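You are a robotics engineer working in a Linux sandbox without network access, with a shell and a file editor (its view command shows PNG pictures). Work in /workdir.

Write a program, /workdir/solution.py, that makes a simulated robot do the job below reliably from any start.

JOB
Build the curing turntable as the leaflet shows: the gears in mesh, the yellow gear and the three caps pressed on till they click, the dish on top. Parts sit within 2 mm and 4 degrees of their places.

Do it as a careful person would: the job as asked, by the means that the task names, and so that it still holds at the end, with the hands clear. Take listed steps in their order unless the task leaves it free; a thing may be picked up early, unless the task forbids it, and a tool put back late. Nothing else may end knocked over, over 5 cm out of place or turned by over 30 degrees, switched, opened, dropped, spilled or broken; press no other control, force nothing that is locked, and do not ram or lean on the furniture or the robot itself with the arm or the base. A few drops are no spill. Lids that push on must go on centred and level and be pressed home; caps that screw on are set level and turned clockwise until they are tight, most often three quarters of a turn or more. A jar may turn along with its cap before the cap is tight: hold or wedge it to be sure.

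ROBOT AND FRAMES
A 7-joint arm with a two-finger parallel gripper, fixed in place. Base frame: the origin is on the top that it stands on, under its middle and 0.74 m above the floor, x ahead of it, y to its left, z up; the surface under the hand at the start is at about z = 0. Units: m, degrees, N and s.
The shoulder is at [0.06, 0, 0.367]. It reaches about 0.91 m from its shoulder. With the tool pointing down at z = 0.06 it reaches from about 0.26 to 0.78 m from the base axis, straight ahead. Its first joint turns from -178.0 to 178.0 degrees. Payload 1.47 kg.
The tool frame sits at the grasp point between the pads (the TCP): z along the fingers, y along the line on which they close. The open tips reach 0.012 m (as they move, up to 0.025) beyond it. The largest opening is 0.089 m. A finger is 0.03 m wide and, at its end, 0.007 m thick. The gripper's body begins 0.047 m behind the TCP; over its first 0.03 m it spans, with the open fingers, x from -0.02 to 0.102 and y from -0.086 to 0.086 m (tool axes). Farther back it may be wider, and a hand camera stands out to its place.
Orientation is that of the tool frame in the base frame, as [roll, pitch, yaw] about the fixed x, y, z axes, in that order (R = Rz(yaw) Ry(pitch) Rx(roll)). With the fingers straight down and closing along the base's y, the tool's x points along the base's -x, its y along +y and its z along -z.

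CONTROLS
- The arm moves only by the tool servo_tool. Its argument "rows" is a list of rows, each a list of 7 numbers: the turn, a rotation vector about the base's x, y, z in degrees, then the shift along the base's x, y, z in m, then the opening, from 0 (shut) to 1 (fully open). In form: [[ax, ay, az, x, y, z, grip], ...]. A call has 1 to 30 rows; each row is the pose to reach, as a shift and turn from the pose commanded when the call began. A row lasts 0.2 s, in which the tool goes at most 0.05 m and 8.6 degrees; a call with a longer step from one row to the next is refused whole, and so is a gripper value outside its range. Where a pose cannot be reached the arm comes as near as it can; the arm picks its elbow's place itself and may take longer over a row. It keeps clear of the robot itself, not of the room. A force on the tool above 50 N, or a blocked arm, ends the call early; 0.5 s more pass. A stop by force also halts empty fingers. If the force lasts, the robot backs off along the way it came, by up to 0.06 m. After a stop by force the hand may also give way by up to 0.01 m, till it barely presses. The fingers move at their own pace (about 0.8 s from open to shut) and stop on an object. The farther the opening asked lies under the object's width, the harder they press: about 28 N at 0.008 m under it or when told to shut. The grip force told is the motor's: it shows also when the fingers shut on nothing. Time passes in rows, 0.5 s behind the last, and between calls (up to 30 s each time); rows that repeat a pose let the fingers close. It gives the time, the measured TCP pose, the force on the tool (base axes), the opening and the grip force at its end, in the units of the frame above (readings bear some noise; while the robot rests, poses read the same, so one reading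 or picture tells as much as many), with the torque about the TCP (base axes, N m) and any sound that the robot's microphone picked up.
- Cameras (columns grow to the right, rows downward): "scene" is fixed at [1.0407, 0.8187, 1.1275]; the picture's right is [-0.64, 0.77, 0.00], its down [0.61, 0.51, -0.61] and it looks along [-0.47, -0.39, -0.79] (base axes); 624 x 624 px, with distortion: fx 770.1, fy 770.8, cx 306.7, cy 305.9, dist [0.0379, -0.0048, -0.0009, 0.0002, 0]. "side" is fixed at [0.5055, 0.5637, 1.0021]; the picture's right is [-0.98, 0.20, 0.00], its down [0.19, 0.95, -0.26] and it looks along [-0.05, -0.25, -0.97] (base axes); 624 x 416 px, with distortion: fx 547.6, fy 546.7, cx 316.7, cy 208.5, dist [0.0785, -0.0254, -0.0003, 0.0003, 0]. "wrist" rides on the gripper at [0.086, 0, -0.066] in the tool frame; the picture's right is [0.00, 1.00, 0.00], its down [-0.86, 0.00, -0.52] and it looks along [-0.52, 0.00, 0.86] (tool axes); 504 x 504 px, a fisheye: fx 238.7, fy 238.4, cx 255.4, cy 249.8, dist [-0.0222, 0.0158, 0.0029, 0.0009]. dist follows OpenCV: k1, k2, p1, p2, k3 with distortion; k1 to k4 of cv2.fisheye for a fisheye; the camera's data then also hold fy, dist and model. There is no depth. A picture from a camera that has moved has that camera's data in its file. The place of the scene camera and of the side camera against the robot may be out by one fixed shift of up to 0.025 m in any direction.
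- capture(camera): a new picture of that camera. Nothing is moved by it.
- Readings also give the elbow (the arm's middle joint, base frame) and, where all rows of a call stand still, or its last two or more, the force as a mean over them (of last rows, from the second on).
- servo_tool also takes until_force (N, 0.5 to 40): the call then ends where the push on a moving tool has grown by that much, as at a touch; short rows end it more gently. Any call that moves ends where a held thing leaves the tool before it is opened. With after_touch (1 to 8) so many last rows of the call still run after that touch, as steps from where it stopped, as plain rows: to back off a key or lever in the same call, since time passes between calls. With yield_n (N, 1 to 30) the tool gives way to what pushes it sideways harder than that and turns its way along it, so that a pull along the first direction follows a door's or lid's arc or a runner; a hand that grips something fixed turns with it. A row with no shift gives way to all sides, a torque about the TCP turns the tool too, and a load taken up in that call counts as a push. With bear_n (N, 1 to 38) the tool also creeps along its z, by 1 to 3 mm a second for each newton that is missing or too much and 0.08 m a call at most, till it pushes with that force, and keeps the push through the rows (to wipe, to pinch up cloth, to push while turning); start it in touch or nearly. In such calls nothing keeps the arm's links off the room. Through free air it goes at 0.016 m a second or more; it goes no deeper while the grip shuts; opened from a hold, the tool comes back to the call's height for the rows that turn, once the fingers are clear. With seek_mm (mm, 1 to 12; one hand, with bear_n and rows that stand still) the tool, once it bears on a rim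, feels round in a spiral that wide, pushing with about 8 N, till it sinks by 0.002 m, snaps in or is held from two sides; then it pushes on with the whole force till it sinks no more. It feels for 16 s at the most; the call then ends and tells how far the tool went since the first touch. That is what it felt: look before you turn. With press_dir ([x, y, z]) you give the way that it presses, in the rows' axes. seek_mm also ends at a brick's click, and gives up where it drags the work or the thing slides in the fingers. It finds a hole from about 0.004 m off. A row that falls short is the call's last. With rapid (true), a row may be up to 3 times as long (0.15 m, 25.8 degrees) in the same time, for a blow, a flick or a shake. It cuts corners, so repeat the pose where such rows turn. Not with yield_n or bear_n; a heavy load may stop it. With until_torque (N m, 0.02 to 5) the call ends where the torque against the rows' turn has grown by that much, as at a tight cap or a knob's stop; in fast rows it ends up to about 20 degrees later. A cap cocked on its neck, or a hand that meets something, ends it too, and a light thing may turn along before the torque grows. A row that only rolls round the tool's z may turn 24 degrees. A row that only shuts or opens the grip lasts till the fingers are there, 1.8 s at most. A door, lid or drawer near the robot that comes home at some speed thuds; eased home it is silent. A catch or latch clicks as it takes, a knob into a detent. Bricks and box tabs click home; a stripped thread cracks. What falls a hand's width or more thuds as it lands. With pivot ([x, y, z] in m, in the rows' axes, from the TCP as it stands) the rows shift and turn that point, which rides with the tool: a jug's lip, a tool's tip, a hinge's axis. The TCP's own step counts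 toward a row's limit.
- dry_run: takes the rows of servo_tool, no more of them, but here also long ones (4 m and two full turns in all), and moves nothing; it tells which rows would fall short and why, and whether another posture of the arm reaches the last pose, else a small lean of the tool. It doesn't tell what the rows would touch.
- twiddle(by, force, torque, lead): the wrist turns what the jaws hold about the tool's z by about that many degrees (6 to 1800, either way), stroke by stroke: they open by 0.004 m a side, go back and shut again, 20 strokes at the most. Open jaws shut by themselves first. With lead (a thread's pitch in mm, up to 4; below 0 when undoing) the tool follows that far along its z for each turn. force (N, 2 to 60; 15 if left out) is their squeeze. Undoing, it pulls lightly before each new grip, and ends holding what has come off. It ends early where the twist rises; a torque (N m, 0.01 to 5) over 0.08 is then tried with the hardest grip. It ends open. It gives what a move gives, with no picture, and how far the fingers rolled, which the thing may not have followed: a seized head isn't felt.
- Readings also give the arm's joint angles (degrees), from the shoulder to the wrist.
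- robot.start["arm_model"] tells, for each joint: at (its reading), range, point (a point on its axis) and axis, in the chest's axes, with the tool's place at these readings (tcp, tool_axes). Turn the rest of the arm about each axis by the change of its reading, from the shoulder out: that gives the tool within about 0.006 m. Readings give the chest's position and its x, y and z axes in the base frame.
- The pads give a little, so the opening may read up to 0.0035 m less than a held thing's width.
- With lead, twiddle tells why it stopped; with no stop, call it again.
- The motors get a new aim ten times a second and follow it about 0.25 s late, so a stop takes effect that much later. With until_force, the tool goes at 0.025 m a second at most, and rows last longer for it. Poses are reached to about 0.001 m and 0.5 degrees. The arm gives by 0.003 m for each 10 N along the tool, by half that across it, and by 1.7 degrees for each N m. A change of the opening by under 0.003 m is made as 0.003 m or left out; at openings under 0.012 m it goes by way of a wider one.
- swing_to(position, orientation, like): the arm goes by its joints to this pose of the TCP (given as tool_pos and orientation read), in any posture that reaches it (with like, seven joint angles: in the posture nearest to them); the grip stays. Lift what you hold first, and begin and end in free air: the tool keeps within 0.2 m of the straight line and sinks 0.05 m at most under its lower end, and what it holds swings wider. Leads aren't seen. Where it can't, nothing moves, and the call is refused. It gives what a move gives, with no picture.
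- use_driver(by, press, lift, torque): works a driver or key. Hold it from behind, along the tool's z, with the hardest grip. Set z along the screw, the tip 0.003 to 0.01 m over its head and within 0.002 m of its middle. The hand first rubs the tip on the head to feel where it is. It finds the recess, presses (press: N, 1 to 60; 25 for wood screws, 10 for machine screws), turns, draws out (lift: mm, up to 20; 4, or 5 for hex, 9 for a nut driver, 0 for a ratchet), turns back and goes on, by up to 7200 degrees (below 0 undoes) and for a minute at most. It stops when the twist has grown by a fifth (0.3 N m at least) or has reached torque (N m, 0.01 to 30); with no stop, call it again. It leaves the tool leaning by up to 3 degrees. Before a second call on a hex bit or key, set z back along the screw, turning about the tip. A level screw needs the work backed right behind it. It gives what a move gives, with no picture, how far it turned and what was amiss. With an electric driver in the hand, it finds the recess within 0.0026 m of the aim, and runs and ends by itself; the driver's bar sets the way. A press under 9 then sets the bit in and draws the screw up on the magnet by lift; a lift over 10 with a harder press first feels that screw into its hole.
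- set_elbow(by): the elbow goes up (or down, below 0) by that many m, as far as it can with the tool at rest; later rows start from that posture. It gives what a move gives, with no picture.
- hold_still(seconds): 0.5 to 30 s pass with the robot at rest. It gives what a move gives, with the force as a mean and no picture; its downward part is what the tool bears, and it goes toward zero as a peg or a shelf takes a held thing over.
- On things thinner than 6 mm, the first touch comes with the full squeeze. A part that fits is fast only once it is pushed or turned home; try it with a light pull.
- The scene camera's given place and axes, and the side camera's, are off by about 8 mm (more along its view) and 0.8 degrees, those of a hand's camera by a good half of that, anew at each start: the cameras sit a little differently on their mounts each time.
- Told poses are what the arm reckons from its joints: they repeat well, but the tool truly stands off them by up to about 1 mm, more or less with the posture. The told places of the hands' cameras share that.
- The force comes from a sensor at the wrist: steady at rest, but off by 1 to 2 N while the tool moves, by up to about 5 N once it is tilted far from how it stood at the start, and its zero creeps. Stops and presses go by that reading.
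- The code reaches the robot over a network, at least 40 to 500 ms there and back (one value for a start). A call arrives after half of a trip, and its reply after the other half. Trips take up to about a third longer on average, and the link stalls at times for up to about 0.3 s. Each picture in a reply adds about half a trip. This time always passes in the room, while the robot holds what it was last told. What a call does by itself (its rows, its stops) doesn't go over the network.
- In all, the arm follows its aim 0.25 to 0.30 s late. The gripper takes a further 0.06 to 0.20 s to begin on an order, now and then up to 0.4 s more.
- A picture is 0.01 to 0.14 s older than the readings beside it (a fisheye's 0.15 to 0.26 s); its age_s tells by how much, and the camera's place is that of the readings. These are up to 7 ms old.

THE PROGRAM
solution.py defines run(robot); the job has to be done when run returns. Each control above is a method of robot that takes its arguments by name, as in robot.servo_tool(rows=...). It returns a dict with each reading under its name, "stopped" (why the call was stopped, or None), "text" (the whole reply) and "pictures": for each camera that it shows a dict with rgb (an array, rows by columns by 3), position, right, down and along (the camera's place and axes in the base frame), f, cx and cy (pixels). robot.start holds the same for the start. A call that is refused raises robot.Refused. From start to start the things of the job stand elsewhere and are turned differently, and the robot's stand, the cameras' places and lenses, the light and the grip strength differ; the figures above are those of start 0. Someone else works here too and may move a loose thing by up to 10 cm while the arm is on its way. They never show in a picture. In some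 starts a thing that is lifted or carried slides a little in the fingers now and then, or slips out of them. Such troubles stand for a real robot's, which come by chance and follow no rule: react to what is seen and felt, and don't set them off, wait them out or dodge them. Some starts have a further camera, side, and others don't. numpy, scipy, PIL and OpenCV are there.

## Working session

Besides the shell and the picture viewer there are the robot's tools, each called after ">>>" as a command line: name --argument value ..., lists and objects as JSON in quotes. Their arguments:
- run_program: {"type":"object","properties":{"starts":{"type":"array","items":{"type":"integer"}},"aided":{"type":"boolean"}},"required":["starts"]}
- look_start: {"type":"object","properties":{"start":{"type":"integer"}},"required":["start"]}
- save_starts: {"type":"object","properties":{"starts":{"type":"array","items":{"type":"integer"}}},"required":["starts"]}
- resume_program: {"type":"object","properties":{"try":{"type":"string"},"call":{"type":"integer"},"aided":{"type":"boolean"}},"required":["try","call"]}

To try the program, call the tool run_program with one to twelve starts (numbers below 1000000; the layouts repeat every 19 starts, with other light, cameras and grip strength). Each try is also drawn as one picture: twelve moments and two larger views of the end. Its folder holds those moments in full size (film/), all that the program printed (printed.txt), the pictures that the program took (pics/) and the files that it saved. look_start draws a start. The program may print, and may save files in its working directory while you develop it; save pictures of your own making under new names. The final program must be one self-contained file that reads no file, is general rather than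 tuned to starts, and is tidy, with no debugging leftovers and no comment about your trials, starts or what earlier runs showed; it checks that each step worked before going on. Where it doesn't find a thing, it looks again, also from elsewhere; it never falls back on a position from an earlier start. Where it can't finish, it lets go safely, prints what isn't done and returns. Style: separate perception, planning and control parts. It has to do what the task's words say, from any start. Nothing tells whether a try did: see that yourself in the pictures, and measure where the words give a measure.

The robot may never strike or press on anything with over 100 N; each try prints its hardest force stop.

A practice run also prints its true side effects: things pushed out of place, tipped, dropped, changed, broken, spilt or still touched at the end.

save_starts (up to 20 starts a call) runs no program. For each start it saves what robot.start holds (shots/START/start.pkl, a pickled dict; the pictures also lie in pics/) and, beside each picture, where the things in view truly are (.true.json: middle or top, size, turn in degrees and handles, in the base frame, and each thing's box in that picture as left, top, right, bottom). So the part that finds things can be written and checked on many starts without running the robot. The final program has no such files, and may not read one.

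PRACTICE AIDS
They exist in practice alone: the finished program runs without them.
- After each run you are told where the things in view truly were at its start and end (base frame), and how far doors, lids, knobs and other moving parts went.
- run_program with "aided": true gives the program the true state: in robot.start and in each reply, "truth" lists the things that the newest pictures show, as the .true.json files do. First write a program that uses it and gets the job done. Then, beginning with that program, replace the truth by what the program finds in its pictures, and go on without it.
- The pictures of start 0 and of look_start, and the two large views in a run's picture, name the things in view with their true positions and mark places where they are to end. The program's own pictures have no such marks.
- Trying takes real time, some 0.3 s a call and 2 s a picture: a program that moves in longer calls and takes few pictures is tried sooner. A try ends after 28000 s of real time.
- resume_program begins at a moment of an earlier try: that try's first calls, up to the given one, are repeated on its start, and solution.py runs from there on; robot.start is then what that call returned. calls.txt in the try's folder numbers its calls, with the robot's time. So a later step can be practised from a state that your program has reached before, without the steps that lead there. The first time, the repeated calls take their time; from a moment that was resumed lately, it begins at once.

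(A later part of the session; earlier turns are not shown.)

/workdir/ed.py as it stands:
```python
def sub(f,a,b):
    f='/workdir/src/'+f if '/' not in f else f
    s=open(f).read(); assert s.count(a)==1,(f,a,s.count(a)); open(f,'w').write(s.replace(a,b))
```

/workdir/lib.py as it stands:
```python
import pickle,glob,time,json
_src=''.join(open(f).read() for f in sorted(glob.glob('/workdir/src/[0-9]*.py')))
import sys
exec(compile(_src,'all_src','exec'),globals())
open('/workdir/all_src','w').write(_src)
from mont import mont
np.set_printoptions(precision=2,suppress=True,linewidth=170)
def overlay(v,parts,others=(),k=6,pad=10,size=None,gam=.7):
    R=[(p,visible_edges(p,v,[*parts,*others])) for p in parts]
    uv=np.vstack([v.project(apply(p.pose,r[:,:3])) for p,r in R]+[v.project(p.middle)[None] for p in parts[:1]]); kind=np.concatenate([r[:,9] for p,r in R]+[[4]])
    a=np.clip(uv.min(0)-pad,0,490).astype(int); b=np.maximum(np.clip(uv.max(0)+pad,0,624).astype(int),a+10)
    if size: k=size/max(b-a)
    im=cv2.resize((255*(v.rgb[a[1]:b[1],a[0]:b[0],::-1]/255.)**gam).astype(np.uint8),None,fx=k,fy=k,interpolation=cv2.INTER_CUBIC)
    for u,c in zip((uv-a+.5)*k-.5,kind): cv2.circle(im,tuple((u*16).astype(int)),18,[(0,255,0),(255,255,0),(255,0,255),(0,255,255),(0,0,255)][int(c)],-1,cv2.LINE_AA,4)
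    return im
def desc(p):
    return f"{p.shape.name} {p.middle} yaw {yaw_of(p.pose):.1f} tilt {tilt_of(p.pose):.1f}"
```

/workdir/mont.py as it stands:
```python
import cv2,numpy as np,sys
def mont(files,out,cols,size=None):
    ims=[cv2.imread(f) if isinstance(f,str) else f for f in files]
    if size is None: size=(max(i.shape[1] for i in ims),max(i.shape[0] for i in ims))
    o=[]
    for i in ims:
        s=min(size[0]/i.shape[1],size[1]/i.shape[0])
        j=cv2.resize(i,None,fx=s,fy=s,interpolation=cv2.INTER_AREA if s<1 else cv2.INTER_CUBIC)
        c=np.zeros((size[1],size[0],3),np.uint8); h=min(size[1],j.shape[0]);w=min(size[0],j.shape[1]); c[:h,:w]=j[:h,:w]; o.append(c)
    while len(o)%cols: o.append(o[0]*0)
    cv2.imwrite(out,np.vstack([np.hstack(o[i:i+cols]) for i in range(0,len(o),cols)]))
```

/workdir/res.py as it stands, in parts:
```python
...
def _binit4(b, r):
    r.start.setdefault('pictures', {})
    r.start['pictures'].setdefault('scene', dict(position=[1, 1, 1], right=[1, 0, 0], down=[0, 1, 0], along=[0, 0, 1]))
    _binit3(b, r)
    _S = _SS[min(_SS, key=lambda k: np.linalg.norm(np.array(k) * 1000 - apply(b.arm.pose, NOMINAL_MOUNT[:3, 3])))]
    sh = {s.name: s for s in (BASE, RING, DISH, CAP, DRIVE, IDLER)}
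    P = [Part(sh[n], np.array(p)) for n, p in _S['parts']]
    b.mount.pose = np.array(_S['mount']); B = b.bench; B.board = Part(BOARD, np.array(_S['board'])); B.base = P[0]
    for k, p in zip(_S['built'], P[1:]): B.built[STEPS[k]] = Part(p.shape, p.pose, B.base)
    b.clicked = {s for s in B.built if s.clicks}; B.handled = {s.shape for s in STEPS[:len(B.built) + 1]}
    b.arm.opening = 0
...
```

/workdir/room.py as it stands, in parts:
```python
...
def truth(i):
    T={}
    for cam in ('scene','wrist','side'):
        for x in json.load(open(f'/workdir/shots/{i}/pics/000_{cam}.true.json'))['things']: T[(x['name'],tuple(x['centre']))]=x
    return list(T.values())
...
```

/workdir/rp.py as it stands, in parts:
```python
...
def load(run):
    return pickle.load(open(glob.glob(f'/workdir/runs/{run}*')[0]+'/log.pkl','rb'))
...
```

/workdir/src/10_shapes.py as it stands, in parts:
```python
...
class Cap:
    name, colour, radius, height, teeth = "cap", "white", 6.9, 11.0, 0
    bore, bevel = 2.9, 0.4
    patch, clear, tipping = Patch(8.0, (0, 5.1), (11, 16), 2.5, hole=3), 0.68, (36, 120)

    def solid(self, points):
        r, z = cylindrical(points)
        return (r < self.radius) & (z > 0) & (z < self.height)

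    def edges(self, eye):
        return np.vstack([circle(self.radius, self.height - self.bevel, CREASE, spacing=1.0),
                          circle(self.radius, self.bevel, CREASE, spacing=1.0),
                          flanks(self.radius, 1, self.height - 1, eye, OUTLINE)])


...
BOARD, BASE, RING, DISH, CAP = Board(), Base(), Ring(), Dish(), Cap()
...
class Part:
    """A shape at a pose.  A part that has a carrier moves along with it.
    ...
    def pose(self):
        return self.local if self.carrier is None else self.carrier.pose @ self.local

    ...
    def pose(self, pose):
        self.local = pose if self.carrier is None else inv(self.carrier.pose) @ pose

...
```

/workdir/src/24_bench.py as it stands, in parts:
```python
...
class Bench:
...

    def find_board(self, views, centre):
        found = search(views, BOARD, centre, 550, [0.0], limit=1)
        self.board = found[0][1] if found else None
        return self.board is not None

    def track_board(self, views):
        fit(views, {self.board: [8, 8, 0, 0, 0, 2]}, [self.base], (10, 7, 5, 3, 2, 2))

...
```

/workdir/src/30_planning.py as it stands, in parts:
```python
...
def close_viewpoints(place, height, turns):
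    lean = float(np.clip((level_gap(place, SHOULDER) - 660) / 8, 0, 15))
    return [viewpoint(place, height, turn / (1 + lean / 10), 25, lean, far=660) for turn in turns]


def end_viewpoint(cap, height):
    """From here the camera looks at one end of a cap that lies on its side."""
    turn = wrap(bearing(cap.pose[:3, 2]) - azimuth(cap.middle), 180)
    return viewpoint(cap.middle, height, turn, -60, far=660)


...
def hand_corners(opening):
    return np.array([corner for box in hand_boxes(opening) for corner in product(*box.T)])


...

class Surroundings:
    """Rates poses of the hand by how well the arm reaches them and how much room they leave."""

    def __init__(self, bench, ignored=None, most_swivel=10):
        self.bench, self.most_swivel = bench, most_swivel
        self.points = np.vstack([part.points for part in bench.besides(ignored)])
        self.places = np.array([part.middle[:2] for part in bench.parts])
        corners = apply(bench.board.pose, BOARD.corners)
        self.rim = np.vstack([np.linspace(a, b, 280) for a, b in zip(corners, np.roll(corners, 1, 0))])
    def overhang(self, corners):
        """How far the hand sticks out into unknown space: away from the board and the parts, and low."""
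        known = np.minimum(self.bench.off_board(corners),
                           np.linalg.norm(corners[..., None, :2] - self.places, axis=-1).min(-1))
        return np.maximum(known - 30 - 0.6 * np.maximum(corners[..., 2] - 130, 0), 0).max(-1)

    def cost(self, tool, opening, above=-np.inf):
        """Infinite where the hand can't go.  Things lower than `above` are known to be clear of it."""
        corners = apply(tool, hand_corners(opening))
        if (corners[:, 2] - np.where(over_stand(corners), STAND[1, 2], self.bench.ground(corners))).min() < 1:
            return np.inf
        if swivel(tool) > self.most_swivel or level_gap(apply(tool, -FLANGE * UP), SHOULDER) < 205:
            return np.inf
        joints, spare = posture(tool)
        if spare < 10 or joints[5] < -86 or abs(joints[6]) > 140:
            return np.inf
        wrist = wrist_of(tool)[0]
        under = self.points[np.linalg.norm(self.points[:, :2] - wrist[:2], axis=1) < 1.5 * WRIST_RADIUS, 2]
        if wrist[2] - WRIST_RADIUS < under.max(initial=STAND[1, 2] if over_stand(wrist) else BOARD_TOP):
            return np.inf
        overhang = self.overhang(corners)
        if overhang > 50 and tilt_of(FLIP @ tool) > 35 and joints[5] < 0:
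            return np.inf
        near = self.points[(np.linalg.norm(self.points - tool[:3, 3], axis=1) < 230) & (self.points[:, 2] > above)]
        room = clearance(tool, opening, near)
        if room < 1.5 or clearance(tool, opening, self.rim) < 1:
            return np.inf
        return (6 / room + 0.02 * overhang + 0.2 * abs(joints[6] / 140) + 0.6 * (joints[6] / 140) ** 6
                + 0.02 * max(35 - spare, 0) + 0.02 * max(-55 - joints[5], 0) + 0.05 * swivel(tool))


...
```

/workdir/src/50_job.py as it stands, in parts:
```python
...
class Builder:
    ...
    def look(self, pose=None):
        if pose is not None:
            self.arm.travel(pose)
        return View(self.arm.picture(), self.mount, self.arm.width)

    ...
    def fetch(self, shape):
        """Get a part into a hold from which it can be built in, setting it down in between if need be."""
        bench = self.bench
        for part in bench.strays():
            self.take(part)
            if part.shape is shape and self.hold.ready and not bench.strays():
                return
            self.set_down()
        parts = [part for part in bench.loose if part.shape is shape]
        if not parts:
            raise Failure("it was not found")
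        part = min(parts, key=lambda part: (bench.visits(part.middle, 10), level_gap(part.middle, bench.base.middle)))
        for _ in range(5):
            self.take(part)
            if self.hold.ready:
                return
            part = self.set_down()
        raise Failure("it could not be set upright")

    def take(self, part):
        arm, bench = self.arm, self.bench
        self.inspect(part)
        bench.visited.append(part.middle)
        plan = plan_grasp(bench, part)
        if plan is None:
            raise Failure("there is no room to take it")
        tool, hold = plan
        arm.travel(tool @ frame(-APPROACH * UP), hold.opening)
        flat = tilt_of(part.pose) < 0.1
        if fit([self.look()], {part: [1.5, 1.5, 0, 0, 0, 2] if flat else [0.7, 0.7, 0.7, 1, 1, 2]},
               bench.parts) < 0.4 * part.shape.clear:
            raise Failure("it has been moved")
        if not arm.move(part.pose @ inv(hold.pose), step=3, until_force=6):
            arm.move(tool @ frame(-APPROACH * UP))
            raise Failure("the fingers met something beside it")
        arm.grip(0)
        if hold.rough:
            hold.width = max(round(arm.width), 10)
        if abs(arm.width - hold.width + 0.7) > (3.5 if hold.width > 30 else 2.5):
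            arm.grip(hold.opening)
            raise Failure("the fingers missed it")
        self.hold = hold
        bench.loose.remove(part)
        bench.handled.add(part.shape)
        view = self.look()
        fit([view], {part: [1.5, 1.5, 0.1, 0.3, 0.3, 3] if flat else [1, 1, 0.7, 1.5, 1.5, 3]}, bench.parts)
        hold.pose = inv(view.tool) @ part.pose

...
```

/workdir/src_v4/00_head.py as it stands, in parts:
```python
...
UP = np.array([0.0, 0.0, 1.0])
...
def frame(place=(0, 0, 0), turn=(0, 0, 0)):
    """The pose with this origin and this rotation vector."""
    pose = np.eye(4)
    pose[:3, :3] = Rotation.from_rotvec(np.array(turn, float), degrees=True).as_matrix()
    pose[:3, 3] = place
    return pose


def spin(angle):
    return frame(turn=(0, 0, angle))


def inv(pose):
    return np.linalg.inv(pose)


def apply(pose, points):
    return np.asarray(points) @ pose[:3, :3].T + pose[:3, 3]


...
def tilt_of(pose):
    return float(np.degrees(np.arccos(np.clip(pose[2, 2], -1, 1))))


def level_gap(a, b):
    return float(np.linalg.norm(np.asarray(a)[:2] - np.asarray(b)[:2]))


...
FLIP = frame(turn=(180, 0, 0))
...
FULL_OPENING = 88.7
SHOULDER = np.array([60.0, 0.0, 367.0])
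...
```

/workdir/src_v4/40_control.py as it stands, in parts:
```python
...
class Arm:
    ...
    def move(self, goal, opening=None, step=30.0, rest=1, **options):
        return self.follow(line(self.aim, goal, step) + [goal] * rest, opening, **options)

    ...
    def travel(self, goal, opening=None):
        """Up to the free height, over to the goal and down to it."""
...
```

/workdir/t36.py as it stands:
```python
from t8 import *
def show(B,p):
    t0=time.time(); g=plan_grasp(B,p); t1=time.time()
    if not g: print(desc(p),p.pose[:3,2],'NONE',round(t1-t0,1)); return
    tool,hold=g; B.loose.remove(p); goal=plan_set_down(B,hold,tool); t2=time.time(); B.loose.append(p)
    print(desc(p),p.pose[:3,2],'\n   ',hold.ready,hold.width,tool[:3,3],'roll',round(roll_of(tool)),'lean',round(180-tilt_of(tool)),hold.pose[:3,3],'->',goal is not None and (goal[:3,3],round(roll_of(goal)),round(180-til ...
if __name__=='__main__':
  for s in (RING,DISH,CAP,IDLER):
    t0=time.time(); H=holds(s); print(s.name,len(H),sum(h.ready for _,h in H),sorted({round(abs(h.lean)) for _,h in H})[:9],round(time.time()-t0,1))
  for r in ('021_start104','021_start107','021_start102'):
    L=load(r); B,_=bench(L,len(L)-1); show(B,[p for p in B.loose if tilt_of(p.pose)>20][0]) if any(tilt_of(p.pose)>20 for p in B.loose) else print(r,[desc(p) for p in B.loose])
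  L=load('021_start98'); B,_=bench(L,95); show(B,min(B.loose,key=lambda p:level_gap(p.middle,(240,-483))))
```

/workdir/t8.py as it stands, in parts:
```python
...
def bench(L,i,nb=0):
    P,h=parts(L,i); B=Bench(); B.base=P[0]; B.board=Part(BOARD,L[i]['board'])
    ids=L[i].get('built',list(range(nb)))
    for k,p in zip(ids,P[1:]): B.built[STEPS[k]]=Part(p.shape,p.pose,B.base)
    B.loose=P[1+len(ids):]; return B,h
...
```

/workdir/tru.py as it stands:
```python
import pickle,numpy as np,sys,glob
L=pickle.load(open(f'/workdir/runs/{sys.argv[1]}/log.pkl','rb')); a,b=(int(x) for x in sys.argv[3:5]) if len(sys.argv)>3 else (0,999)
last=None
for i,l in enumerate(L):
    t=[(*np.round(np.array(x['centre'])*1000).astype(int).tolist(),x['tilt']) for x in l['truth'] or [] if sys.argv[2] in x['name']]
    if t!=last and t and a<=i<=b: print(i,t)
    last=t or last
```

>>> resume_program --try "021_start107" --call 248 --aided true

```text
start 107: the program ran to its end; ended at 1135 s after 323 calls; force stops 0; side effects: none; picture: runs/023_start107/film.png
truly, at the start (base frame, m): turntable base middle [0.25, -0.31, 0.047], turned 90.0 degrees; orange idler gear middle [0.393, -0.225, 0.017], turned -41.0 degrees; orange idler gear middle [0.319, 0.002, 0.009], turned -50.0 degrees; orange idler gear middle [0.355, -0.134, 0.017], turned 151.0 degrees; blue ring gear middle [0.23, -0.485, 0.025], turned 90.0 degrees; white drip dish middle [0.23, -0.135, 0.02], turned 90.0 degrees; yellow drive gear middle [0.345, -0.371, 0.017], turned -98.0 degrees; white axle cap middle [0.381, -0.282, 0.014], turned -78.0 degrees; white axle cap middle [0.355, -0.516, 0.014], turned 90.0 degrees; white axle cap middle [0.355, -0.562, 0.014], turned 90.0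 degrees; turntable kit board middle [0.27, -0.31, 0.004], turned 90.0 degrees
truly, at the end (base frame, m): turntable base middle [0.25, -0.311, 0.047], turned 90.0 degrees; orange idler gear middle [0.221, -0.31, 0.07], turned 34.0 degrees; orange idler gear middle [0.265, -0.285, 0.07], turned -147.0 degrees; orange idler gear middle [0.265, -0.337, 0.07], turned 153.0 degrees; blue ring gear middle [0.251, -0.311, 0.077], turned 136.0 degrees; white drip dish middle [0.251, -0.31, 0.099], turned 59.0 degrees; yellow drive gear middle [0.25, -0.311, 0.07], turned -109.0 degrees; white axle cap middle [0.22, -0.311, 0.084], turned 92.0 degrees; white axle cap middle [0.265, -0.336, 0.084], turned 62.0 degrees; white axle cap middle [0.265, -0.285, 0.084], turned -180.0 degrees; turntable kit board middle [0.27, -0.31, 0.004], turned 90.0 degrees; turntable leaflet middle [0.011, -0.427, 0.133], turned 90.0 degrees
cap: it has been moved
The turntable is built.
pictures 66 calls 323 cpu 175 elbow 131
```

>>> resume_program --try "021_start102" --call 502 --aided true

```text
start 102: the program ran to its end; ended at 1193 s after 121 calls; force stops 0; side effects: none; picture: runs/024_start102/film.png
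truly, at the start (base frame, m): turntable base middle [0.235, -0.429, 0.047], turned 99.0 degrees; orange idler gear middle [0.377, -0.304, 0.017], turned -43.0 degrees; orange idler gear middle [0.379, -0.089, 0.009], turned 140.0 degrees; orange idler gear middle [0.423, -0.21, 0.013], turned -123.0 degrees; blue ring gear middle [0.23, -0.585, 0.025], turned 90.0 degrees; white drip dish middle [0.23, -0.235, 0.02], turned 90.0 degrees; yellow drive gear middle [0.361, -0.364, 0.017], turned -87.0 degrees; white axle cap middle [0.348, -0.461, 0.014], turned -28.0 degrees; white axle cap middle [0.352, -0.401, 0.014], turned -175.0 degrees; white axle cap middle [0.355, -0.662, 0.014], turned 90.0 degrees; turntable kit board middle [0.27, -0.41, 0.004], turned 90.0 degrees; turntable leaflet middle [0.002, -0.584, 0.133], turned 92.0 degrees
truly, at the end (base frame, m): turntable base middle [0.235, -0.43, 0.047], turned 99.0 degrees; orange idler gear middle [0.206, -0.435, 0.07], turned 43.0 degrees; orange idler gear middle [0.246, -0.402, 0.07], turned 101.0 degrees; orange idler gear middle [0.254, -0.453, 0.07], turned -79.0 degrees; blue ring gear middle [0.235, -0.43, 0.077], turned -155.0 degrees; white drip dish middle [0.236, -0.43, 0.099], turned 70.0 degrees; yellow drive gear middle [0.235, -0.43, 0.07], turned -67.0 degrees; white axle cap middle [0.246, -0.402, 0.084], turned 15.0 degrees; white axle cap middle [0.206, -0.434, 0.084], turned 166.0 degrees; white axle cap middle [0.254, -0.453, 0.084], turned 17.0 degrees; turntable kit board middle [0.27, -0.41, 0.004], turned 90.0 degrees; turntable leaflet middle [-0.053, -0.577, 0.133], turned 98.0 degrees
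The turntable is built.
pictures 27 calls 121 cpu 45 elbow 20
```

>>> resume_program --try "021_start95" --call 462 --aided true

```text
start 95: the program ran to its end; ended at 1265 s after 266 calls; force stops 0; side effects: none; picture: runs/025_start95/film.png
truly, at the start (base frame, m): turntable base middle [0.419, 0.243, 0.047], turned -179.0 degrees; orange idler gear middle [0.306, 0.405, 0.014], turned -19.0 degrees; orange idler gear middle [0.241, 0.398, 0.016], turned 70.0 degrees; orange idler gear middle [0.169, 0.371, 0.017], turned -31.0 degrees; blue ring gear middle [0.595, 0.227, 0.025], turned -179.0 degrees; white drip dish middle [0.245, 0.218, 0.02], turned -179.0 degrees; yellow drive gear middle [0.387, 0.338, 0.017], turned 56.0 degrees; white axle cap middle [0.466, 0.367, 0.014], turned 128.0 degrees; white axle cap middle [0.623, 0.353, 0.014], turned -179.0 degrees; white axle cap middle [0.793, 0.239, 0.006], turned -137.0 degrees; turntable leaflet middle [0.595, -0.014, 0.133], turned -180.0 degrees; turntable kit board middle [0.419, 0.263, 0.004], turned -179.0 degrees
truly, at the end (base frame, m): turntable base middle [0.42, 0.243, 0.047], turned -178.0 degrees; orange idler gear middle [0.421, 0.213, 0.07], turned 98.0 degrees; orange idler gear middle [0.445, 0.259, 0.07], turned 97.0 degrees; orange idler gear middle [0.394, 0.257, 0.07], turned -54.0 degrees; blue ring gear middle [0.42, 0.244, 0.077], turned -132.0 degrees; white drip dish middle [0.42, 0.244, 0.099], turned -177.0 degrees; yellow drive gear middle [0.42, 0.243, 0.07], turned 14.0 degrees; white axle cap middle [0.421, 0.213, 0.084], turned 113.0 degrees; white axle cap middle [0.446, 0.259, 0.084], turned -108.0 degrees; white axle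 cap middle [0.394, 0.257, 0.084], turned -114.0 degrees; turntable kit board middle [0.419, 0.263, 0.004], turned -179.0 degrees; turntable leaflet middle [0.595, -0.014, 0.133], turned -180.0 degrees
dish: the fingers met something beside it
dish: the fingers met something beside it
dish: the fingers met something beside it
dish: the fingers met something beside it
dish: the fingers met something beside it
The turntable is built.
pictures 69 calls 266 cpu 110 elbow 207
```

>>> resume_program --try "021_start98" --call 385 --aided true

```text
start 98: the program ran to its end; ended at 1654 s after 452 calls; force stops 0; side effects: none; picture: runs/026_start98/film.png
truly, at the start (base frame, m): turntable base middle [0.253, -0.409, 0.047], turned 14.0 degrees; orange idler gear middle [0.388, -0.341, 0.016], turned -49.0 degrees; orange idler gear middle [0.305, -0.257, 0.017], turned -132.0 degrees; orange idler gear middle [0.422, -0.141, 0.009], turned 131.0 degrees; blue ring gear middle [0.211, -0.588, 0.025], turned 91.0 degrees; white drip dish middle [0.207, -0.238, 0.02], turned 91.0 degrees; yellow drive gear middle [0.335, -0.522, 0.017], turned 91.0 degrees; white axle cap middle [0.401, -0.477, 0.007], turned -87.0 degrees; white axle cap middle [0.336, -0.618, 0.014], turned 91.0 degrees; white axle cap middle [0.149, -0.663, 0.014], turned -105.0 degrees; turntable kit board middle [0.249, -0.412, 0.004], turned 91.0 degrees
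truly, at the end (base frame, m): turntable base middle [0.253, -0.41, 0.047], turned 14.0 degrees; orange idler gear middle [0.246, -0.381, 0.07], turned 106.0 degrees; orange idler gear middle [0.232, -0.431, 0.07], turned -103.0 degrees; blue ring gear middle [0.254, -0.41, 0.077], turned 119.0 degrees; white drip dish middle [0.254, -0.409, 0.099], turned 81.0 degrees; yellow drive gear middle [0.253, -0.41, 0.07], turned 117.0 degrees; white axle cap middle [0.246, -0.381, 0.084], turned 139.0 degrees; white axle cap middle [0.282, -0.418, 0.084], turned 39.0 degrees; white axle cap middle [0.231, -0.431, 0.084], turned -115.0 degrees; turntable kit board middle [0.249, -0.413, 0.004], turned 91.0 degrees; turntable leaflet middle [-0.01, -0.58, 0.133], turned 90.0 degrees
cap: it could not be set upright
cap: it could not be set upright
The turntable is built.
pictures 90 calls 452 cpu 312 elbow 90
```

>>> resume_program --try "021_start104" --call 333 --aided true

```text
start 104: the program ran to its end; ended at 1433 s after 380 calls; force stops 0; side effects: none; picture: runs/027_start104/film.png
truly, at the start (base frame, m): turntable base middle [0.339, -0.026, 0.047], turned 102.0 degrees; orange idler gear middle [0.409, 0.12, 0.017], turned -72.0 degrees; orange idler gear middle [0.25, 0.335, 0.009], turned -66.0 degrees; orange idler gear middle [0.32, 0.175, 0.017], turned -10.0 degrees; blue ring gear middle [0.47, -0.145, 0.025], turned 135.0 degrees; white drip dish middle [0.223, 0.102, 0.02], turned 135.0 degrees; yellow drive gear middle [0.481, 0.105, 0.014], turned -23.0 degrees; white axle cap middle [0.548, -0.046, 0.014], turned 135.0 degrees; white axle cap middle [0.433, 0.073, 0.014], turned 172.0 degrees; white axle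 cap middle [0.695, -0.139, 0.006], turned 0.0 degrees; turntable leaflet middle [0.299, -0.293, 0.133], turned 136.0 degrees; turntable kit board middle [0.375, 0.007, 0.004], turned 135.0 degrees; sanding block middle [0.7, -0.431, 0.125], turned 135.0 degrees; wax tin middle [0.594, -0.523, 0.122], turned 135.0 degrees
truly, at the end (base frame, m): turntable base middle [0.339, -0.026, 0.047], turned 102.0 degrees; orange idler gear middle [0.31, -0.032, 0.07], turned -17.0 degrees; orange idler gear middle [0.349, 0.003, 0.07], turned -109.0 degrees; orange idler gear middle [0.36, -0.048, 0.07], turned -18.0 degrees; blue ring gear middle [0.34, -0.026, 0.077], turned 157.0 degrees; white drip dish middle [0.34, -0.025, 0.099], turned 94.0 degrees; yellow drive gear middle [0.339, -0.026, 0.07], turned -63.0 degrees; white axle cap middle [0.31, -0.032, 0.084], turned 155.0 degrees; white axle cap middle [0.349, 0.003, 0.084], turned 60.0 degrees; white axle cap middle [0.359, -0.048, 0.084], turned -40.0 degrees; turntable kit board middle [0.375, 0.007, 0.004], turned 135.0 degrees; turntable leaflet middle [0.299, -0.293, 0.133], turned 136.0 degrees
cap: it could not be set upright
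cap: it has been moved
The turntable is built.
pictures 81 calls 380 cpu 144 elbow 62
```

```bash
cd /workdir; python tru.py 021_start102 leaflet; echo; grep -n "INJECT\|^> \|! take\|! install" runs/021_start102/trace.txt | cut -c1-100 | head -30; echo; grep -A3 "plan_grasp" runs/025_start95/trace.txt | cut -c1-220 | head -30; grep "plan_grasp\|plan_set_down\|< best_fit (0.[789].*cap\|orient" runs/026_start98/trace.txt | cut -c1-140 | head -70
```

```text
0 [(2, -584, 133, 0)]
71 [(-19, -574, 133, 0)]
72 [(-49, -577, 133, 0)]
73 [(-53, -577, 133, 0)]

1:> find_base 
5:> survey 
14:> install  drive gear@0
33:      INJECT drive gear 1.0 [ 233.7  -428.88   98.19]
36:  ! install Failure('it slipped out of the fingers')
37:> recover 
55:> install  drive gear@0
72:> install  idler@1
122:> install  idler@2
140:      INJECT idler 0.7879374913018182 [ 283.34 -389.9    71.69]
143:  ! install Failure('it slipped out of the fingers')
144:> recover 
161:> install  idler@2
232:> install  idler@3
279:> install  cap@1
299:      INJECT cap 0.8752819946257229 [ 215.03 -437.89   96.73]
302:  ! install Failure('it slipped out of the fingers')
303:> recover 
323:> install  cap@1
386:> install  cap@2
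400:      ! take Failure('the fingers met something beside it')
402:  ! install Failure('the fingers met something beside it')
403:> recover 
421:> install  cap@2
513:> install  cap@3
605:> install  ring@0
621:      INJECT ring 0.7833966888693733 [ 237.76 -464.58  113.18]
624:  ! install Failure('it slipped out of the fingers')
625:> recover 
637:> install  ring@0

      < plan_grasp ([329.8 180.5  72.4] h-2 l21, hold[ 19.87 -54.54  30.6 ] ax[-0.77 -0.   -0.64] NOT READY)
      #33 848.3 [321.4 176.9  95.3] F [-0.1 -0.8  2. ] T [0.04, 0.12, 0.02] w17.6
      < fit (v9) dish[348.8 236.5  63. ] y-87.2 t69.5 0.69
      #35 851.2 [327.9 180.   74. ] F [-0.1 -0.7  2.4] T [0.04, 0.15, 0.02] w17.6 stopped in row 10: the force on the tool changed by as much as was asked; the commanded pose now lies on the r
--
      < plan_grasp ([329.5 180.3  72.2] h-2 l21, hold[ 19.87 -54.54  30.6 ] ax[-0.77 -0.   -0.64] NOT READY)
      #70 914.8 [321.  176.2  95.4] F [-0.1 -0.7  1.9] T [0.04, 0.1, 0.01] w17.6
      < fit (v19) dish[349.3 236.7  62.6] y-89.4 t69.9 0.65
      #72 917.7 [328.6 179.5  74.8] F [-0.6 -0.7  2.3] T [0.03, 0.1, 0.02] w17.6 stopped in row 10: the force on the tool changed by as much as was asked; the commanded pose now lies on the r
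--
      < plan_grasp ([329.4 180.2  72.5] h-3 l21, hold[ 19.87 -54.54  30.6 ] ax[-0.77 -0.   -0.64] NOT READY)
      #107 980.1 [321.4 176.6  95.2] F [ 0.1 -1.1  1.7] T [0.09, 0.13, 0.03] w17.2
      < fit (v29) dish[349.1 236.3  63.1] y-89.5 t69.8 0.78
      #109 983.0 [328.1 179.8  73.5] F [ 0.  -1.   2.2] T [0.06, 0.19, 0.03] w17.2 stopped in row 10: the force on the tool changed by as much as was asked; the commanded pose now lies on the r
--
      < plan_grasp ([329.7 179.4  72.4] h-2 l22, hold[ 19.87 -54.54  30.6 ] ax[-0.77 -0.   -0.64] NOT READY)
      #144 1044.6 [321.6 175.7  95.2] F [ 0.1 -0.8  1.8] T [0.05, 0.14, 0.02] w17.6
      < fit (v39) dish[349.3 235.4  63. ] y-90.8 t70.5 0.76
      #146 1047.5 [328.3 178.9  74.3] F [ 0.  -1.   1.9] T [0.09, 0.16, 0.05] w17.6 stopped in row 10: the force on the tool changed by as much as was asked; the commanded pose now lies on the r
--
      < plan_grasp ([329.9 179.2  71.8] h-3 l22, hold[ 19.87 -54.54  30.6 ] ax[-0.77 -0.   -0.64] NOT READY)
      #181 1111.8 [321.6 174.9  95.3] F [ 0.2 -1.2  1.8] T [0.09, 0.17, 0.03] w17.6
      < fit (v49) dish[349.5 234.9  63.1] y-83.2 t70.7 0.77
      #183 1114.7 [327.8 178.9  73.5] F [-0.1 -1.2  2.2] T [0.09, 0.14, 0.03] w17.6 stopped in row 10: the force on the tool changed by as much as was asked; the commanded pose now lies on the r
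--
      < plan_grasp ([329.8 178.9  71.7] h-3 l22, hold[ 19.87 -54.54  30.6 ] ax[-0.77 -0.   -0.64] NOT READY)
      #218 1176.1 [321.3 174.8  94.9] F [ 0.2 -0.7  2.5] T [0.01, 0.2, 0.01] w17.6
      < fit (v59) dish[349.2 234.8  63. ] y-85.0 t70.6 0.76
      #220 1179.0 [328.3 178.2  72.9] F [-3.  -1.8  6. ] T [0.08, 0.15, 0.05] w17.6
--
          < best_fit (0.75, cap[ 240.7 -483.7   14.4] y1.8 t0.0)
        < orient True
      < plan_grasp ([ 244.4 -496.    35.4] h-73 l5, hold[-11.48   0.    17.48] ax[ 0.09 -0.    1.  ] NOT READY)
      < plan_set_down [ 339.9 -288.4   38.1] h-85 l3
        < orient True
      < plan_grasp ([ 339.7 -282.1   38.9] h-57 l30, hold[ 8.25  0.   18.2 ] ax[ 0.5  -0.    0.87] NOT READY)
      < plan_set_down [ 324.7 -263.6   38.9] h-45 l30
          < best_fit (0.75, cap[ 345.5 -287.3   14.7] y-4.3 t0.0)
        < orient True
      < plan_grasp ([ 347.3 -290.9   38.6] h-64 l35, hold[ 7.85  0.   18.46] ax[ 0.57 -0.    0.82] NOT READY)
      < plan_set_down [ 325.2 -264.8   38.7] h-45 l24
          < best_fit (0.72, cap[ 346.  -286.1   14.4] y1.6 t0.0)
        < orient True
      < plan_grasp ([ 341.4 -281.6   38.2] h-43 l40, hold[-7.46  0.   18.75] ax[-0.64 -0.    0.77] NOT READY)
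      < plan_set_down [ 351.8 -291.8   38.1] h-45 l18
          < best_fit (0.76, cap[ 334.9 -273.8   14.6] y-5.3 t0.0)
        < orient True
      < plan_grasp ([ 336.  -275.2   38.9] h-50 l30, hold[ 8.25 -0.   18.2 ] ax[0.5  0.   0.87] NOT READY)
      < plan_set_down [ 325.2 -263.8   38.9] h-45 l31
        < orient True
      < plan_grasp ([ 151.4 -663.1   35.5] h23 l0, hold[ 0.    0.   27.46] ax[ 0. -0. -1.] )
      < best_fit (0.81, cap[ 233.3 -429.4   85.3] y-62.1 t0.0)
          < best_fit (0.71, cap[ 346.  -284.7   14.3] y0.5 t0.0)
        < orient True
      < plan_grasp ([ 341.4 -280.3   38.2] h-44 l40, hold[-7.46 -0.   18.75] ax[-0.64 -0.    0.77] NOT READY)
      < plan_set_down [ 351.8 -291.9   38.2] h-45 l18
          < best_fit (0.70, cap[ 333.9 -274.1   14.6] y0.2 t0.0)
        < orient True
      < plan_grasp ([ 329.3 -269.4   38.2] h-45 l40, hold[-7.46 -0.   18.75] ax[-0.64 -0.    0.77] NOT READY)
      < plan_set_down [ 346.8 -274.3   38.1] h-63 l18
          < best_fit (0.77, cap[ 336.4 -252.2   14.5] y-0.9 t0.0)
        < orient True
      < plan_grasp ([ 338.4 -255.6   38.6] h-61 l35, hold[ 7.85  0.   18.46] ax[ 0.57 -0.    0.82] NOT READY)
      < plan_set_down [ 325.2 -265.4   38.7] h-45 l25
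        < orient True
      < plan_grasp ([ 344.9 -288.    38.9] h-57 l30, hold[ 8.25  0.   18.2 ] ax[ 0.5  -0.    0.87] NOT READY)
      < plan_set_down [ 325.2 -263.8   38.9] h-45 l30
        < orient False
        < orient True
      < plan_grasp ([ 339.  -282.2   37.5] h-38 l15, hold[-5.31  0.   24.39] ax[ 0.97 -0.   -0.26] NOT READY)
      < plan_set_down [ 328.  -267.8   38.5] h-45 l42
          < best_fit (0.74, cap[ 335.6 -278.2   13.3] y-5.5 t0.0)
        < orient True
      < plan_grasp ([ 335.5 -278.3   35.5] h-81 l0, hold[ 0.   -0.   27.46] ax[ 0. -0. -1.] )
      < best_fit (0.82, cap[ 283.  -416.6   85.6] y-15.3 t0.1)
      < plan_grasp ([ 261.2 -573.7   46.7] h-74 l0, hold[ 0.   50.32 38.74] ax[-0. -0. -1.] )
      < plan_grasp ([ 224.2 -184.8   44.1] h-17 l0, hold[-0.   54.54 36.13] ax[-0. -0. -1.] )
```

```bash
cd /workdir && sed -n 384,420p runs/021_start102/trace.txt | cut -c1-260; grep -n "v7[0-3]" runs/021_start102/trace.txt | cut -c1-150 | head
```

```text
    < lower -0.16
    #309 539.0 [ 204.1 -433.3  129.1] F [0.2 0.  0.2] T [-0.01, 0.04, -0.01] w0.0
> install  cap@2
  > fetch  cap
    > take  cap[  99.1 -476.     5.5] y0.0 t0.0
      > inspect  cap[  99.1 -476.     5.5] y0.0 t0.0
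          < best_fit (0.54, cap[ 100.7 -474.8    8.9] y2.0 t0.0)
          < best_fit (0.85, cap[ 101.1 -473.9    7. ] y-66.9 t90.0)
        < examine 1.24
        < orient False
        < orient True
      < plan_grasp ([  90.2 -478.6   28.2] h-157 l10, hold[-13.42  -0.    23.92] ax[ 0.98 -0.   -0.17] NOT READY)
      #321 566.0 [  86.2 -480.2   53.6] F [ 1.9 -0.5  2.9] T [-0.05, 0.47, 0.1] w26.0
      < fit (v72) cap[ 101.5 -474.5    7.8] y-66.9 t89.9 0.83
      #323 568.5 [  88.1 -479.8   44.5] F [0.3 0.  0.3] T [0.01, 0.07, -0.02] w26.0 stopped in row 6: the force on the tool changed by as much as was asked; the commanded pose now lies on the ro
      #324 569.8 [  86.5 -480.    52.9] F [0.  0.  0.3] T [0.01, 0.03, -0.02] w26.0
      ! take Failure('the fingers met something beside it')
    ! fetch Failure('the fingers met something beside it')
  ! install Failure('the fingers met something beside it')
> recover 
  > free_hand 
    #325 571.0 [  86.5 -480.    52.9] F [-0.  -0.   0.2] T [0.01, 0.01, -0.01] w26.0
  > locate_base 
      < fit (v73, v74, v75) base[ 234.  -429.2   46.5] y99.4 t0.0 0.81
    < track_base (v73, v74, v75) base[ 234.  -429.2   46.5] y99.4 t0.0 True
  < locate_base (v73, v74, v75)
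  > survey  (v73, v74, v75)
    < fit (v73, v74, v75, v76, v77, v78, v79) board[ 269.1 -411.1    4. ] y90.0 t0.0 0.88
    < candidates (ring[ 229.1 -587.1   24.5] y0.0 t0.0)
    < fit (v73, v74, v75, v76, v77, v78, v79) ring[ 229.3 -586.    24.5] y0.0 t0.0 0.71
    < candidates (dish[ 229.1 -235.1   19.5] y0.0 t0.0)
    < fit (v73, v74, v75, v76, v77, v78, v79) dish[ 229.  -235.5   19.5] y0.0 t0.0 0.78
    < candidates (cap[  99.1 -478.6    5.5] y0.0 t0.0, cap[ 356.6 -663.6   13.5] y0.0 t0.0)
    < best_fit (0.81, idler[ 253.3 -452.7   70.5] y11.4 t0.3)
  < seated True
    < best_fit (0.79, idler[ 244.6 -401.2   70.3] y-48.6 t0.1)
  < seated True
397:      < fit (v72) cap[ 101.5 -474.5    7.8] y-66.9 t89.9 0.83
407:      < fit (v73, v74, v75) base[ 234.  -429.2   46.5] y99.4 t0.0 0.81
408:    < track_base (v73, v74, v75) base[ 234.  -429.2   46.5] y99.4 t0.0 True
409:  < locate_base (v73, v74, v75)
410:  > survey  (v73, v74, v75)
411:    < fit (v73, v74, v75, v76, v77, v78, v79) board[ 269.1 -411.1    4. ] y90.0 t0.0 0.88
413:    < fit (v73, v74, v75, v76, v77, v78, v79) ring[ 229.3 -586.    24.5] y0.0 t0.0 0.71
415:    < fit (v73, v74, v75, v76, v77, v78, v79) dish[ 229.  -235.5   19.5] y0.0 t0.0 0.78
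```

```bash
cd /workdir && cat > t37.py <<'E'
from lib import *
from room import truth
import os
for s in list(range(0,19,2))+[201,203,205,207]:
    T=truth(s); b=[x for x in T if 'kit' in x['name']]; l=[x for x in T if 'leaflet' in x['name']]
    if b and l:
        P=frame(np.array(b[0]['centre'])*1000*[1,1,0],b[0]['yaw']*UP)
        print(s,apply(inv(P),np.array(l[0]['centre'])*1000).round(),l[0]['size'],round(l[0]['yaw']-b[0]['yaw'])%360,'robot',apply(inv(P),np.zeros(3)).round()[:2], 'rear parts',sorted([int(apply(inv(P),np.array(x['centre'])*1000)[1]) for x in T if any(k in x['name'] for k in('gear','cap','dish'))])[-2:])
E
python t37.py; grep "plan_grasp\|plan_set_down\|< best_fit (0.[6789].*cap\|orient\|! take" runs/027_start104/trace.txt | cut -c1-140 | head -44
```

```text
0 [-171.  280.  133.] [0.42, 0.193, 0.265] 359 robot [424. 256.] rear parts [39, 41]
12 [-117.  259.  133.] [0.42, 0.193, 0.265] 0 robot [310. 270.] rear parts [39, 40]
14 [-112.  248.  133.] [0.42, 0.193, 0.265] 0 robot [410. 270.] rear parts [39, 40]
16 [-164.  256.  133.] [0.42, 0.193, 0.265] 359 robot [323. 263.] rear parts [38, 41]
207 [-183.  266.  133.] [0.42, 0.193, 0.265] 5 robot [310. 270.] rear parts [39, 40]
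          < best_fit (0.82, cap[412.6 -25.1  14.4] y-161.6 t90.0)
        < orient False
        < orient True
      < plan_grasp ([423.4 -23.2  35.6] h10 l0, hold[-11.8   -5.44  21.14] ax[0.15 0.99 0.  ] NOT READY)
      < plan_set_down [470.   -6.8  36.5] h-1 l6
          < best_fit (0.82, cap[460.4  -7.1  16.3] y-0.9 t90.0)
        < orient False
        < orient True
      < plan_grasp ([460.2 -14.9  37.2] h-91 l10, hold[-9.42  0.   22.92] ax[ 0.98 -0.   -0.17] NOT READY)
      < plan_set_down [590.9 -92.1  37.7] h-10 l48
          < best_fit (0.76, cap[600.1 -93.9  14.6] y9.0 t0.0)
        < orient True
      < plan_grasp ([593.7 -93.2  38.2] h-6 l40, hold[-7.46  0.   18.75] ax[-0.64 -0.    0.77] NOT READY)
      < plan_set_down [479.1 -37.8  38.3] h-5 l19
          < best_fit (0.76, cap[452.8 -35.5  14.2] y-2.7 t0.0)
        < orient True
      < plan_grasp ([454.7 -35.6  38.9] h-3 l30, hold[ 8.25  0.   18.2 ] ax[ 0.5  -0.    0.87] NOT READY)
      < plan_set_down [468.9  19.9  38.9] h3 l30
          < best_fit (0.76, cap[485.2  20.4  15.5] y97.6 t90.0)
        < orient False
        < orient True
      < plan_grasp ([491.2  21.2  38. ] h8 l25, hold[-0.98  0.   25.29] ax[ 0.91 -0.   -0.42] NOT READY)
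      < plan_set_down [473.6  20.4  38.9] h3 l32
          < best_fit (0.82, cap[547.5 -45.   12.8] y9.4 t0.0)
        < orient True
      < plan_grasp ([547.6 -45.1  35.5] h-96 l0, hold[-0.   -0.   27.46] ax[-0. -0. -1.] )
          < best_fit (0.71, cap[309.4 -30.9 101.9] y29.3 t0.3)
          < best_fit (0.74, cap[309.4 -30.7 101.7] y29.3 t1.5)
          < best_fit (0.62, cap[309.4 -30.7 101.7] y29.3 t0.6)
          < best_fit (0.77, cap[ 694.9 -138.1    4.5] y-1.1 t0.0)
        < orient True
      < plan_grasp ([ 695.1 -138.1   27.5] h119 l0, hold[-0.    0.   27.46] ax[-0. -0. -1.] )
          < best_fit (0.69, cap[358.9 -47.2 102.1] y-41.2 t0.2)
          < best_fit (0.73, cap[359.  -46.9 102.4] y-41.2 t0.8)
          < best_fit (0.64, cap[359.  -46.9 102.4] y-41.2 t0.1)
      < best_fit (0.82, cap[358.5 -47.4  85.7] y-41.4 t0.1)
          < best_fit (0.87, cap[485.8  21.7  13.7] y-4.0 t0.0)
        < orient True
      < plan_grasp ([485.8  21.7  35.5] h-34 l0, hold[ 0.   -0.   27.46] ax[ 0. -0. -1.] )
      ! take Failure('it has been moved')
          < best_fit (0.77, cap[453.   94.1  12.7] y2.8 t0.0)
        < orient True
      < plan_grasp ([453.1  94.1  35.5] h-42 l0, hold[ 0.    0.   27.46] ax[-0. -0. -1.] )
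          < best_fit (0.71, cap[348.3   4.2 102.7] y-7.3 t0.3)
```

```bash
cd /workdir && python - <<'E'
from ed import sub
sub('24_bench.py','''        self.board = found[0][1] if found else None
        return self.board is not None
''','''        self.board = found[0][1] if found else None
        if found and apply(inv(self.board.pose), SHOULDER)[1] < 0:
            self.board.pose = self.board.pose @ spin(180)
        return self.board is not None
''')
sub('24_bench.py','''    def find_board(self, views, centre):
''','''    def find_board(self, views, centre):
        """The board's y axis is made to point to the robot's side."""
''')
sub('30_planning.py','''class Surroundings:''','''def intrusion(board, tool, opening):
    """How far the hand reaches into the space on the robot's side of the board, where the leaflet leans."""
    _, y, z = apply(inv(board.pose) @ tool, hand_corners(opening)).T
    return float((y - BOARD.half[1] - 10 - 0.36 * z)[z < 290].max(initial=0))


def clear_of_leaflet(board, tool):
    return tool if board is None else frame(-intrusion(board, tool, FULL_OPENING) * board.pose[:3, 1]) @ tool


class Surroundings:''')
sub('30_planning.py','''        overhang = self.overhang(corners)
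        if overhang > 50 and tilt_of(FLIP @ tool) > 35 and joints[5] < 0:
''','''        overhang, intruding = self.overhang(corners), intrusion(self.bench.board, tool, opening)
        if intruding > 45 or (overhang > 50 and tilt_of(FLIP @ tool) > 35 and joints[5] < 0):
''')
sub('30_planning.py','''        return (6 / room + 0.02 * overhang + 0.2 * abs(joints[6] / 140) + 0.6 * (joints[6] / 140) ** 6
''','''        return (6 / room + 0.02 * overhang + 0.15 * intruding + 0.2 * abs(joints[6] / 140) + 0.6 * (joints[6] / 140) ** 6
''')
sub('50_job.py','''            self.arm.travel(pose)
''','''            self.arm.travel(clear_of_leaflet(self.bench.board, pose))
''')
sub('50_job.py','''        if not arm.move(part.pose @ inv(hold.pose), step=3, until_force=6):
            arm.move''','''        goal = part.pose @ inv(hold.pose)
        if not arm.move(goal, step=3, until_force=6) and (hold.ready or np.linalg.norm((arm.pose - goal)[:3, 3]) > 3.5):
            arm.move''')
sub('10_shapes.py','0.68, (36, 120)','0.68, (36, 110)')
sub('50_job.py','''        for _ in range(5):
            self.take(part)''','''        for _ in range(7):
            self.take(part)''')
E
python - <<'E'
import re
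s=open('/workdir/t8.py').read()
s=s.replace("B.board=Part(BOARD,L[i]['board'])\n","B.board=Part(BOARD,L[i]['board'])\n    if apply(inv(B.board.pose), SHOULDER)[1] < 0: B.board.pose=B.board.pose@spin(180)\n")
open('/workdir/t8.py','w').write(s)
s=open('/workdir/res.py').read()
s=s.replace("B.base = P[0]\n","B.base = P[0]\n    if apply(inv(B.board.pose), SHOULDER)[1] < 0: B.board.pose = B.board.pose @ spin(180)\n")
open('/workdir/res.py','w').write(s)
E
grep -n "v[0-9]*" runs/027_start104/trace.txt | sed -n 1,1p >/dev/null; grep -n "< fit (v" runs/027_start104/trace.txt | sed -n 5,12p | cut -c1-120; cat > t38.py <<'E'
from t36 import *
L=load('021_start102'); B,_=bench(L,72); p=min(B.loose,key=lambda p:level_gap(p.middle,(101,-474))); show(B,p)
for v in [*close_viewpoints(p.middle,145,(-55,55,110,0,-110)),end_viewpoint(p,145)]: print(v[:3,3],clear_of_leaflet(B.board,v)[:3,3])
E
python t38.py; python rp.py 027_start104 12 13 14
```

```text
31:      < fit (v10) cap[412.1 -25.5  15.2] y-162.0 t89.9 0.53
34:      < fit (v11) cap[411.7 -25.8  16.1] y-163.2 t89.0 0.64
58:      < fit (v15) cap[460.3  -7.6  16.1] y-1.2 t89.7 0.86
61:      < fit (v16) cap[460.2  -7.5  15.9] y-0.8 t90.0 0.76
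79:          < fit (v17, v18) cap[600.  -93.8  13.5] y9.0 t0.0 0.85
84:      < fit (v19) cap[599.4 -93.9  14.2] y9.0 t179.9 0.79
87:      < fit (v20) cap[599.2 -93.8  14.4] y8.9 t178.5 0.71
106:          < fit (v21, v22) cap[452.8 -35.5  13.5] y-2.7 t0.0 0.81
cap [ 101.06 -473.9     7.02] yaw -66.9 tilt 90.0 [-0.92 -0.39  0.  ] 
    False 14.0 [  98.88 -478.97   28.65] roll 108 lean 10 [ 9.5  -0.   21.96] -> (array([ 316.91, -321.46,   37.27]), 100, 2, 'part tilt', 88) [28.28 14.67]
[ 120.23 -457.84  145.  ] [ 191.53 -457.76  145.  ]
[  79.42 -461.38  145.  ] [ 118.62 -461.33  145.  ]
[  78.4  -484.44  145.  ] [ 112.38 -484.4   145.  ]
[  98.91 -448.99  145.  ] [ 147.   -448.93  145.  ]
[ 125.21 -480.39  145.  ] [ 178.54 -480.32  145.  ]
[  45.89 -497.47  145.  ] [ 185.42 -497.31  145.  ]
```

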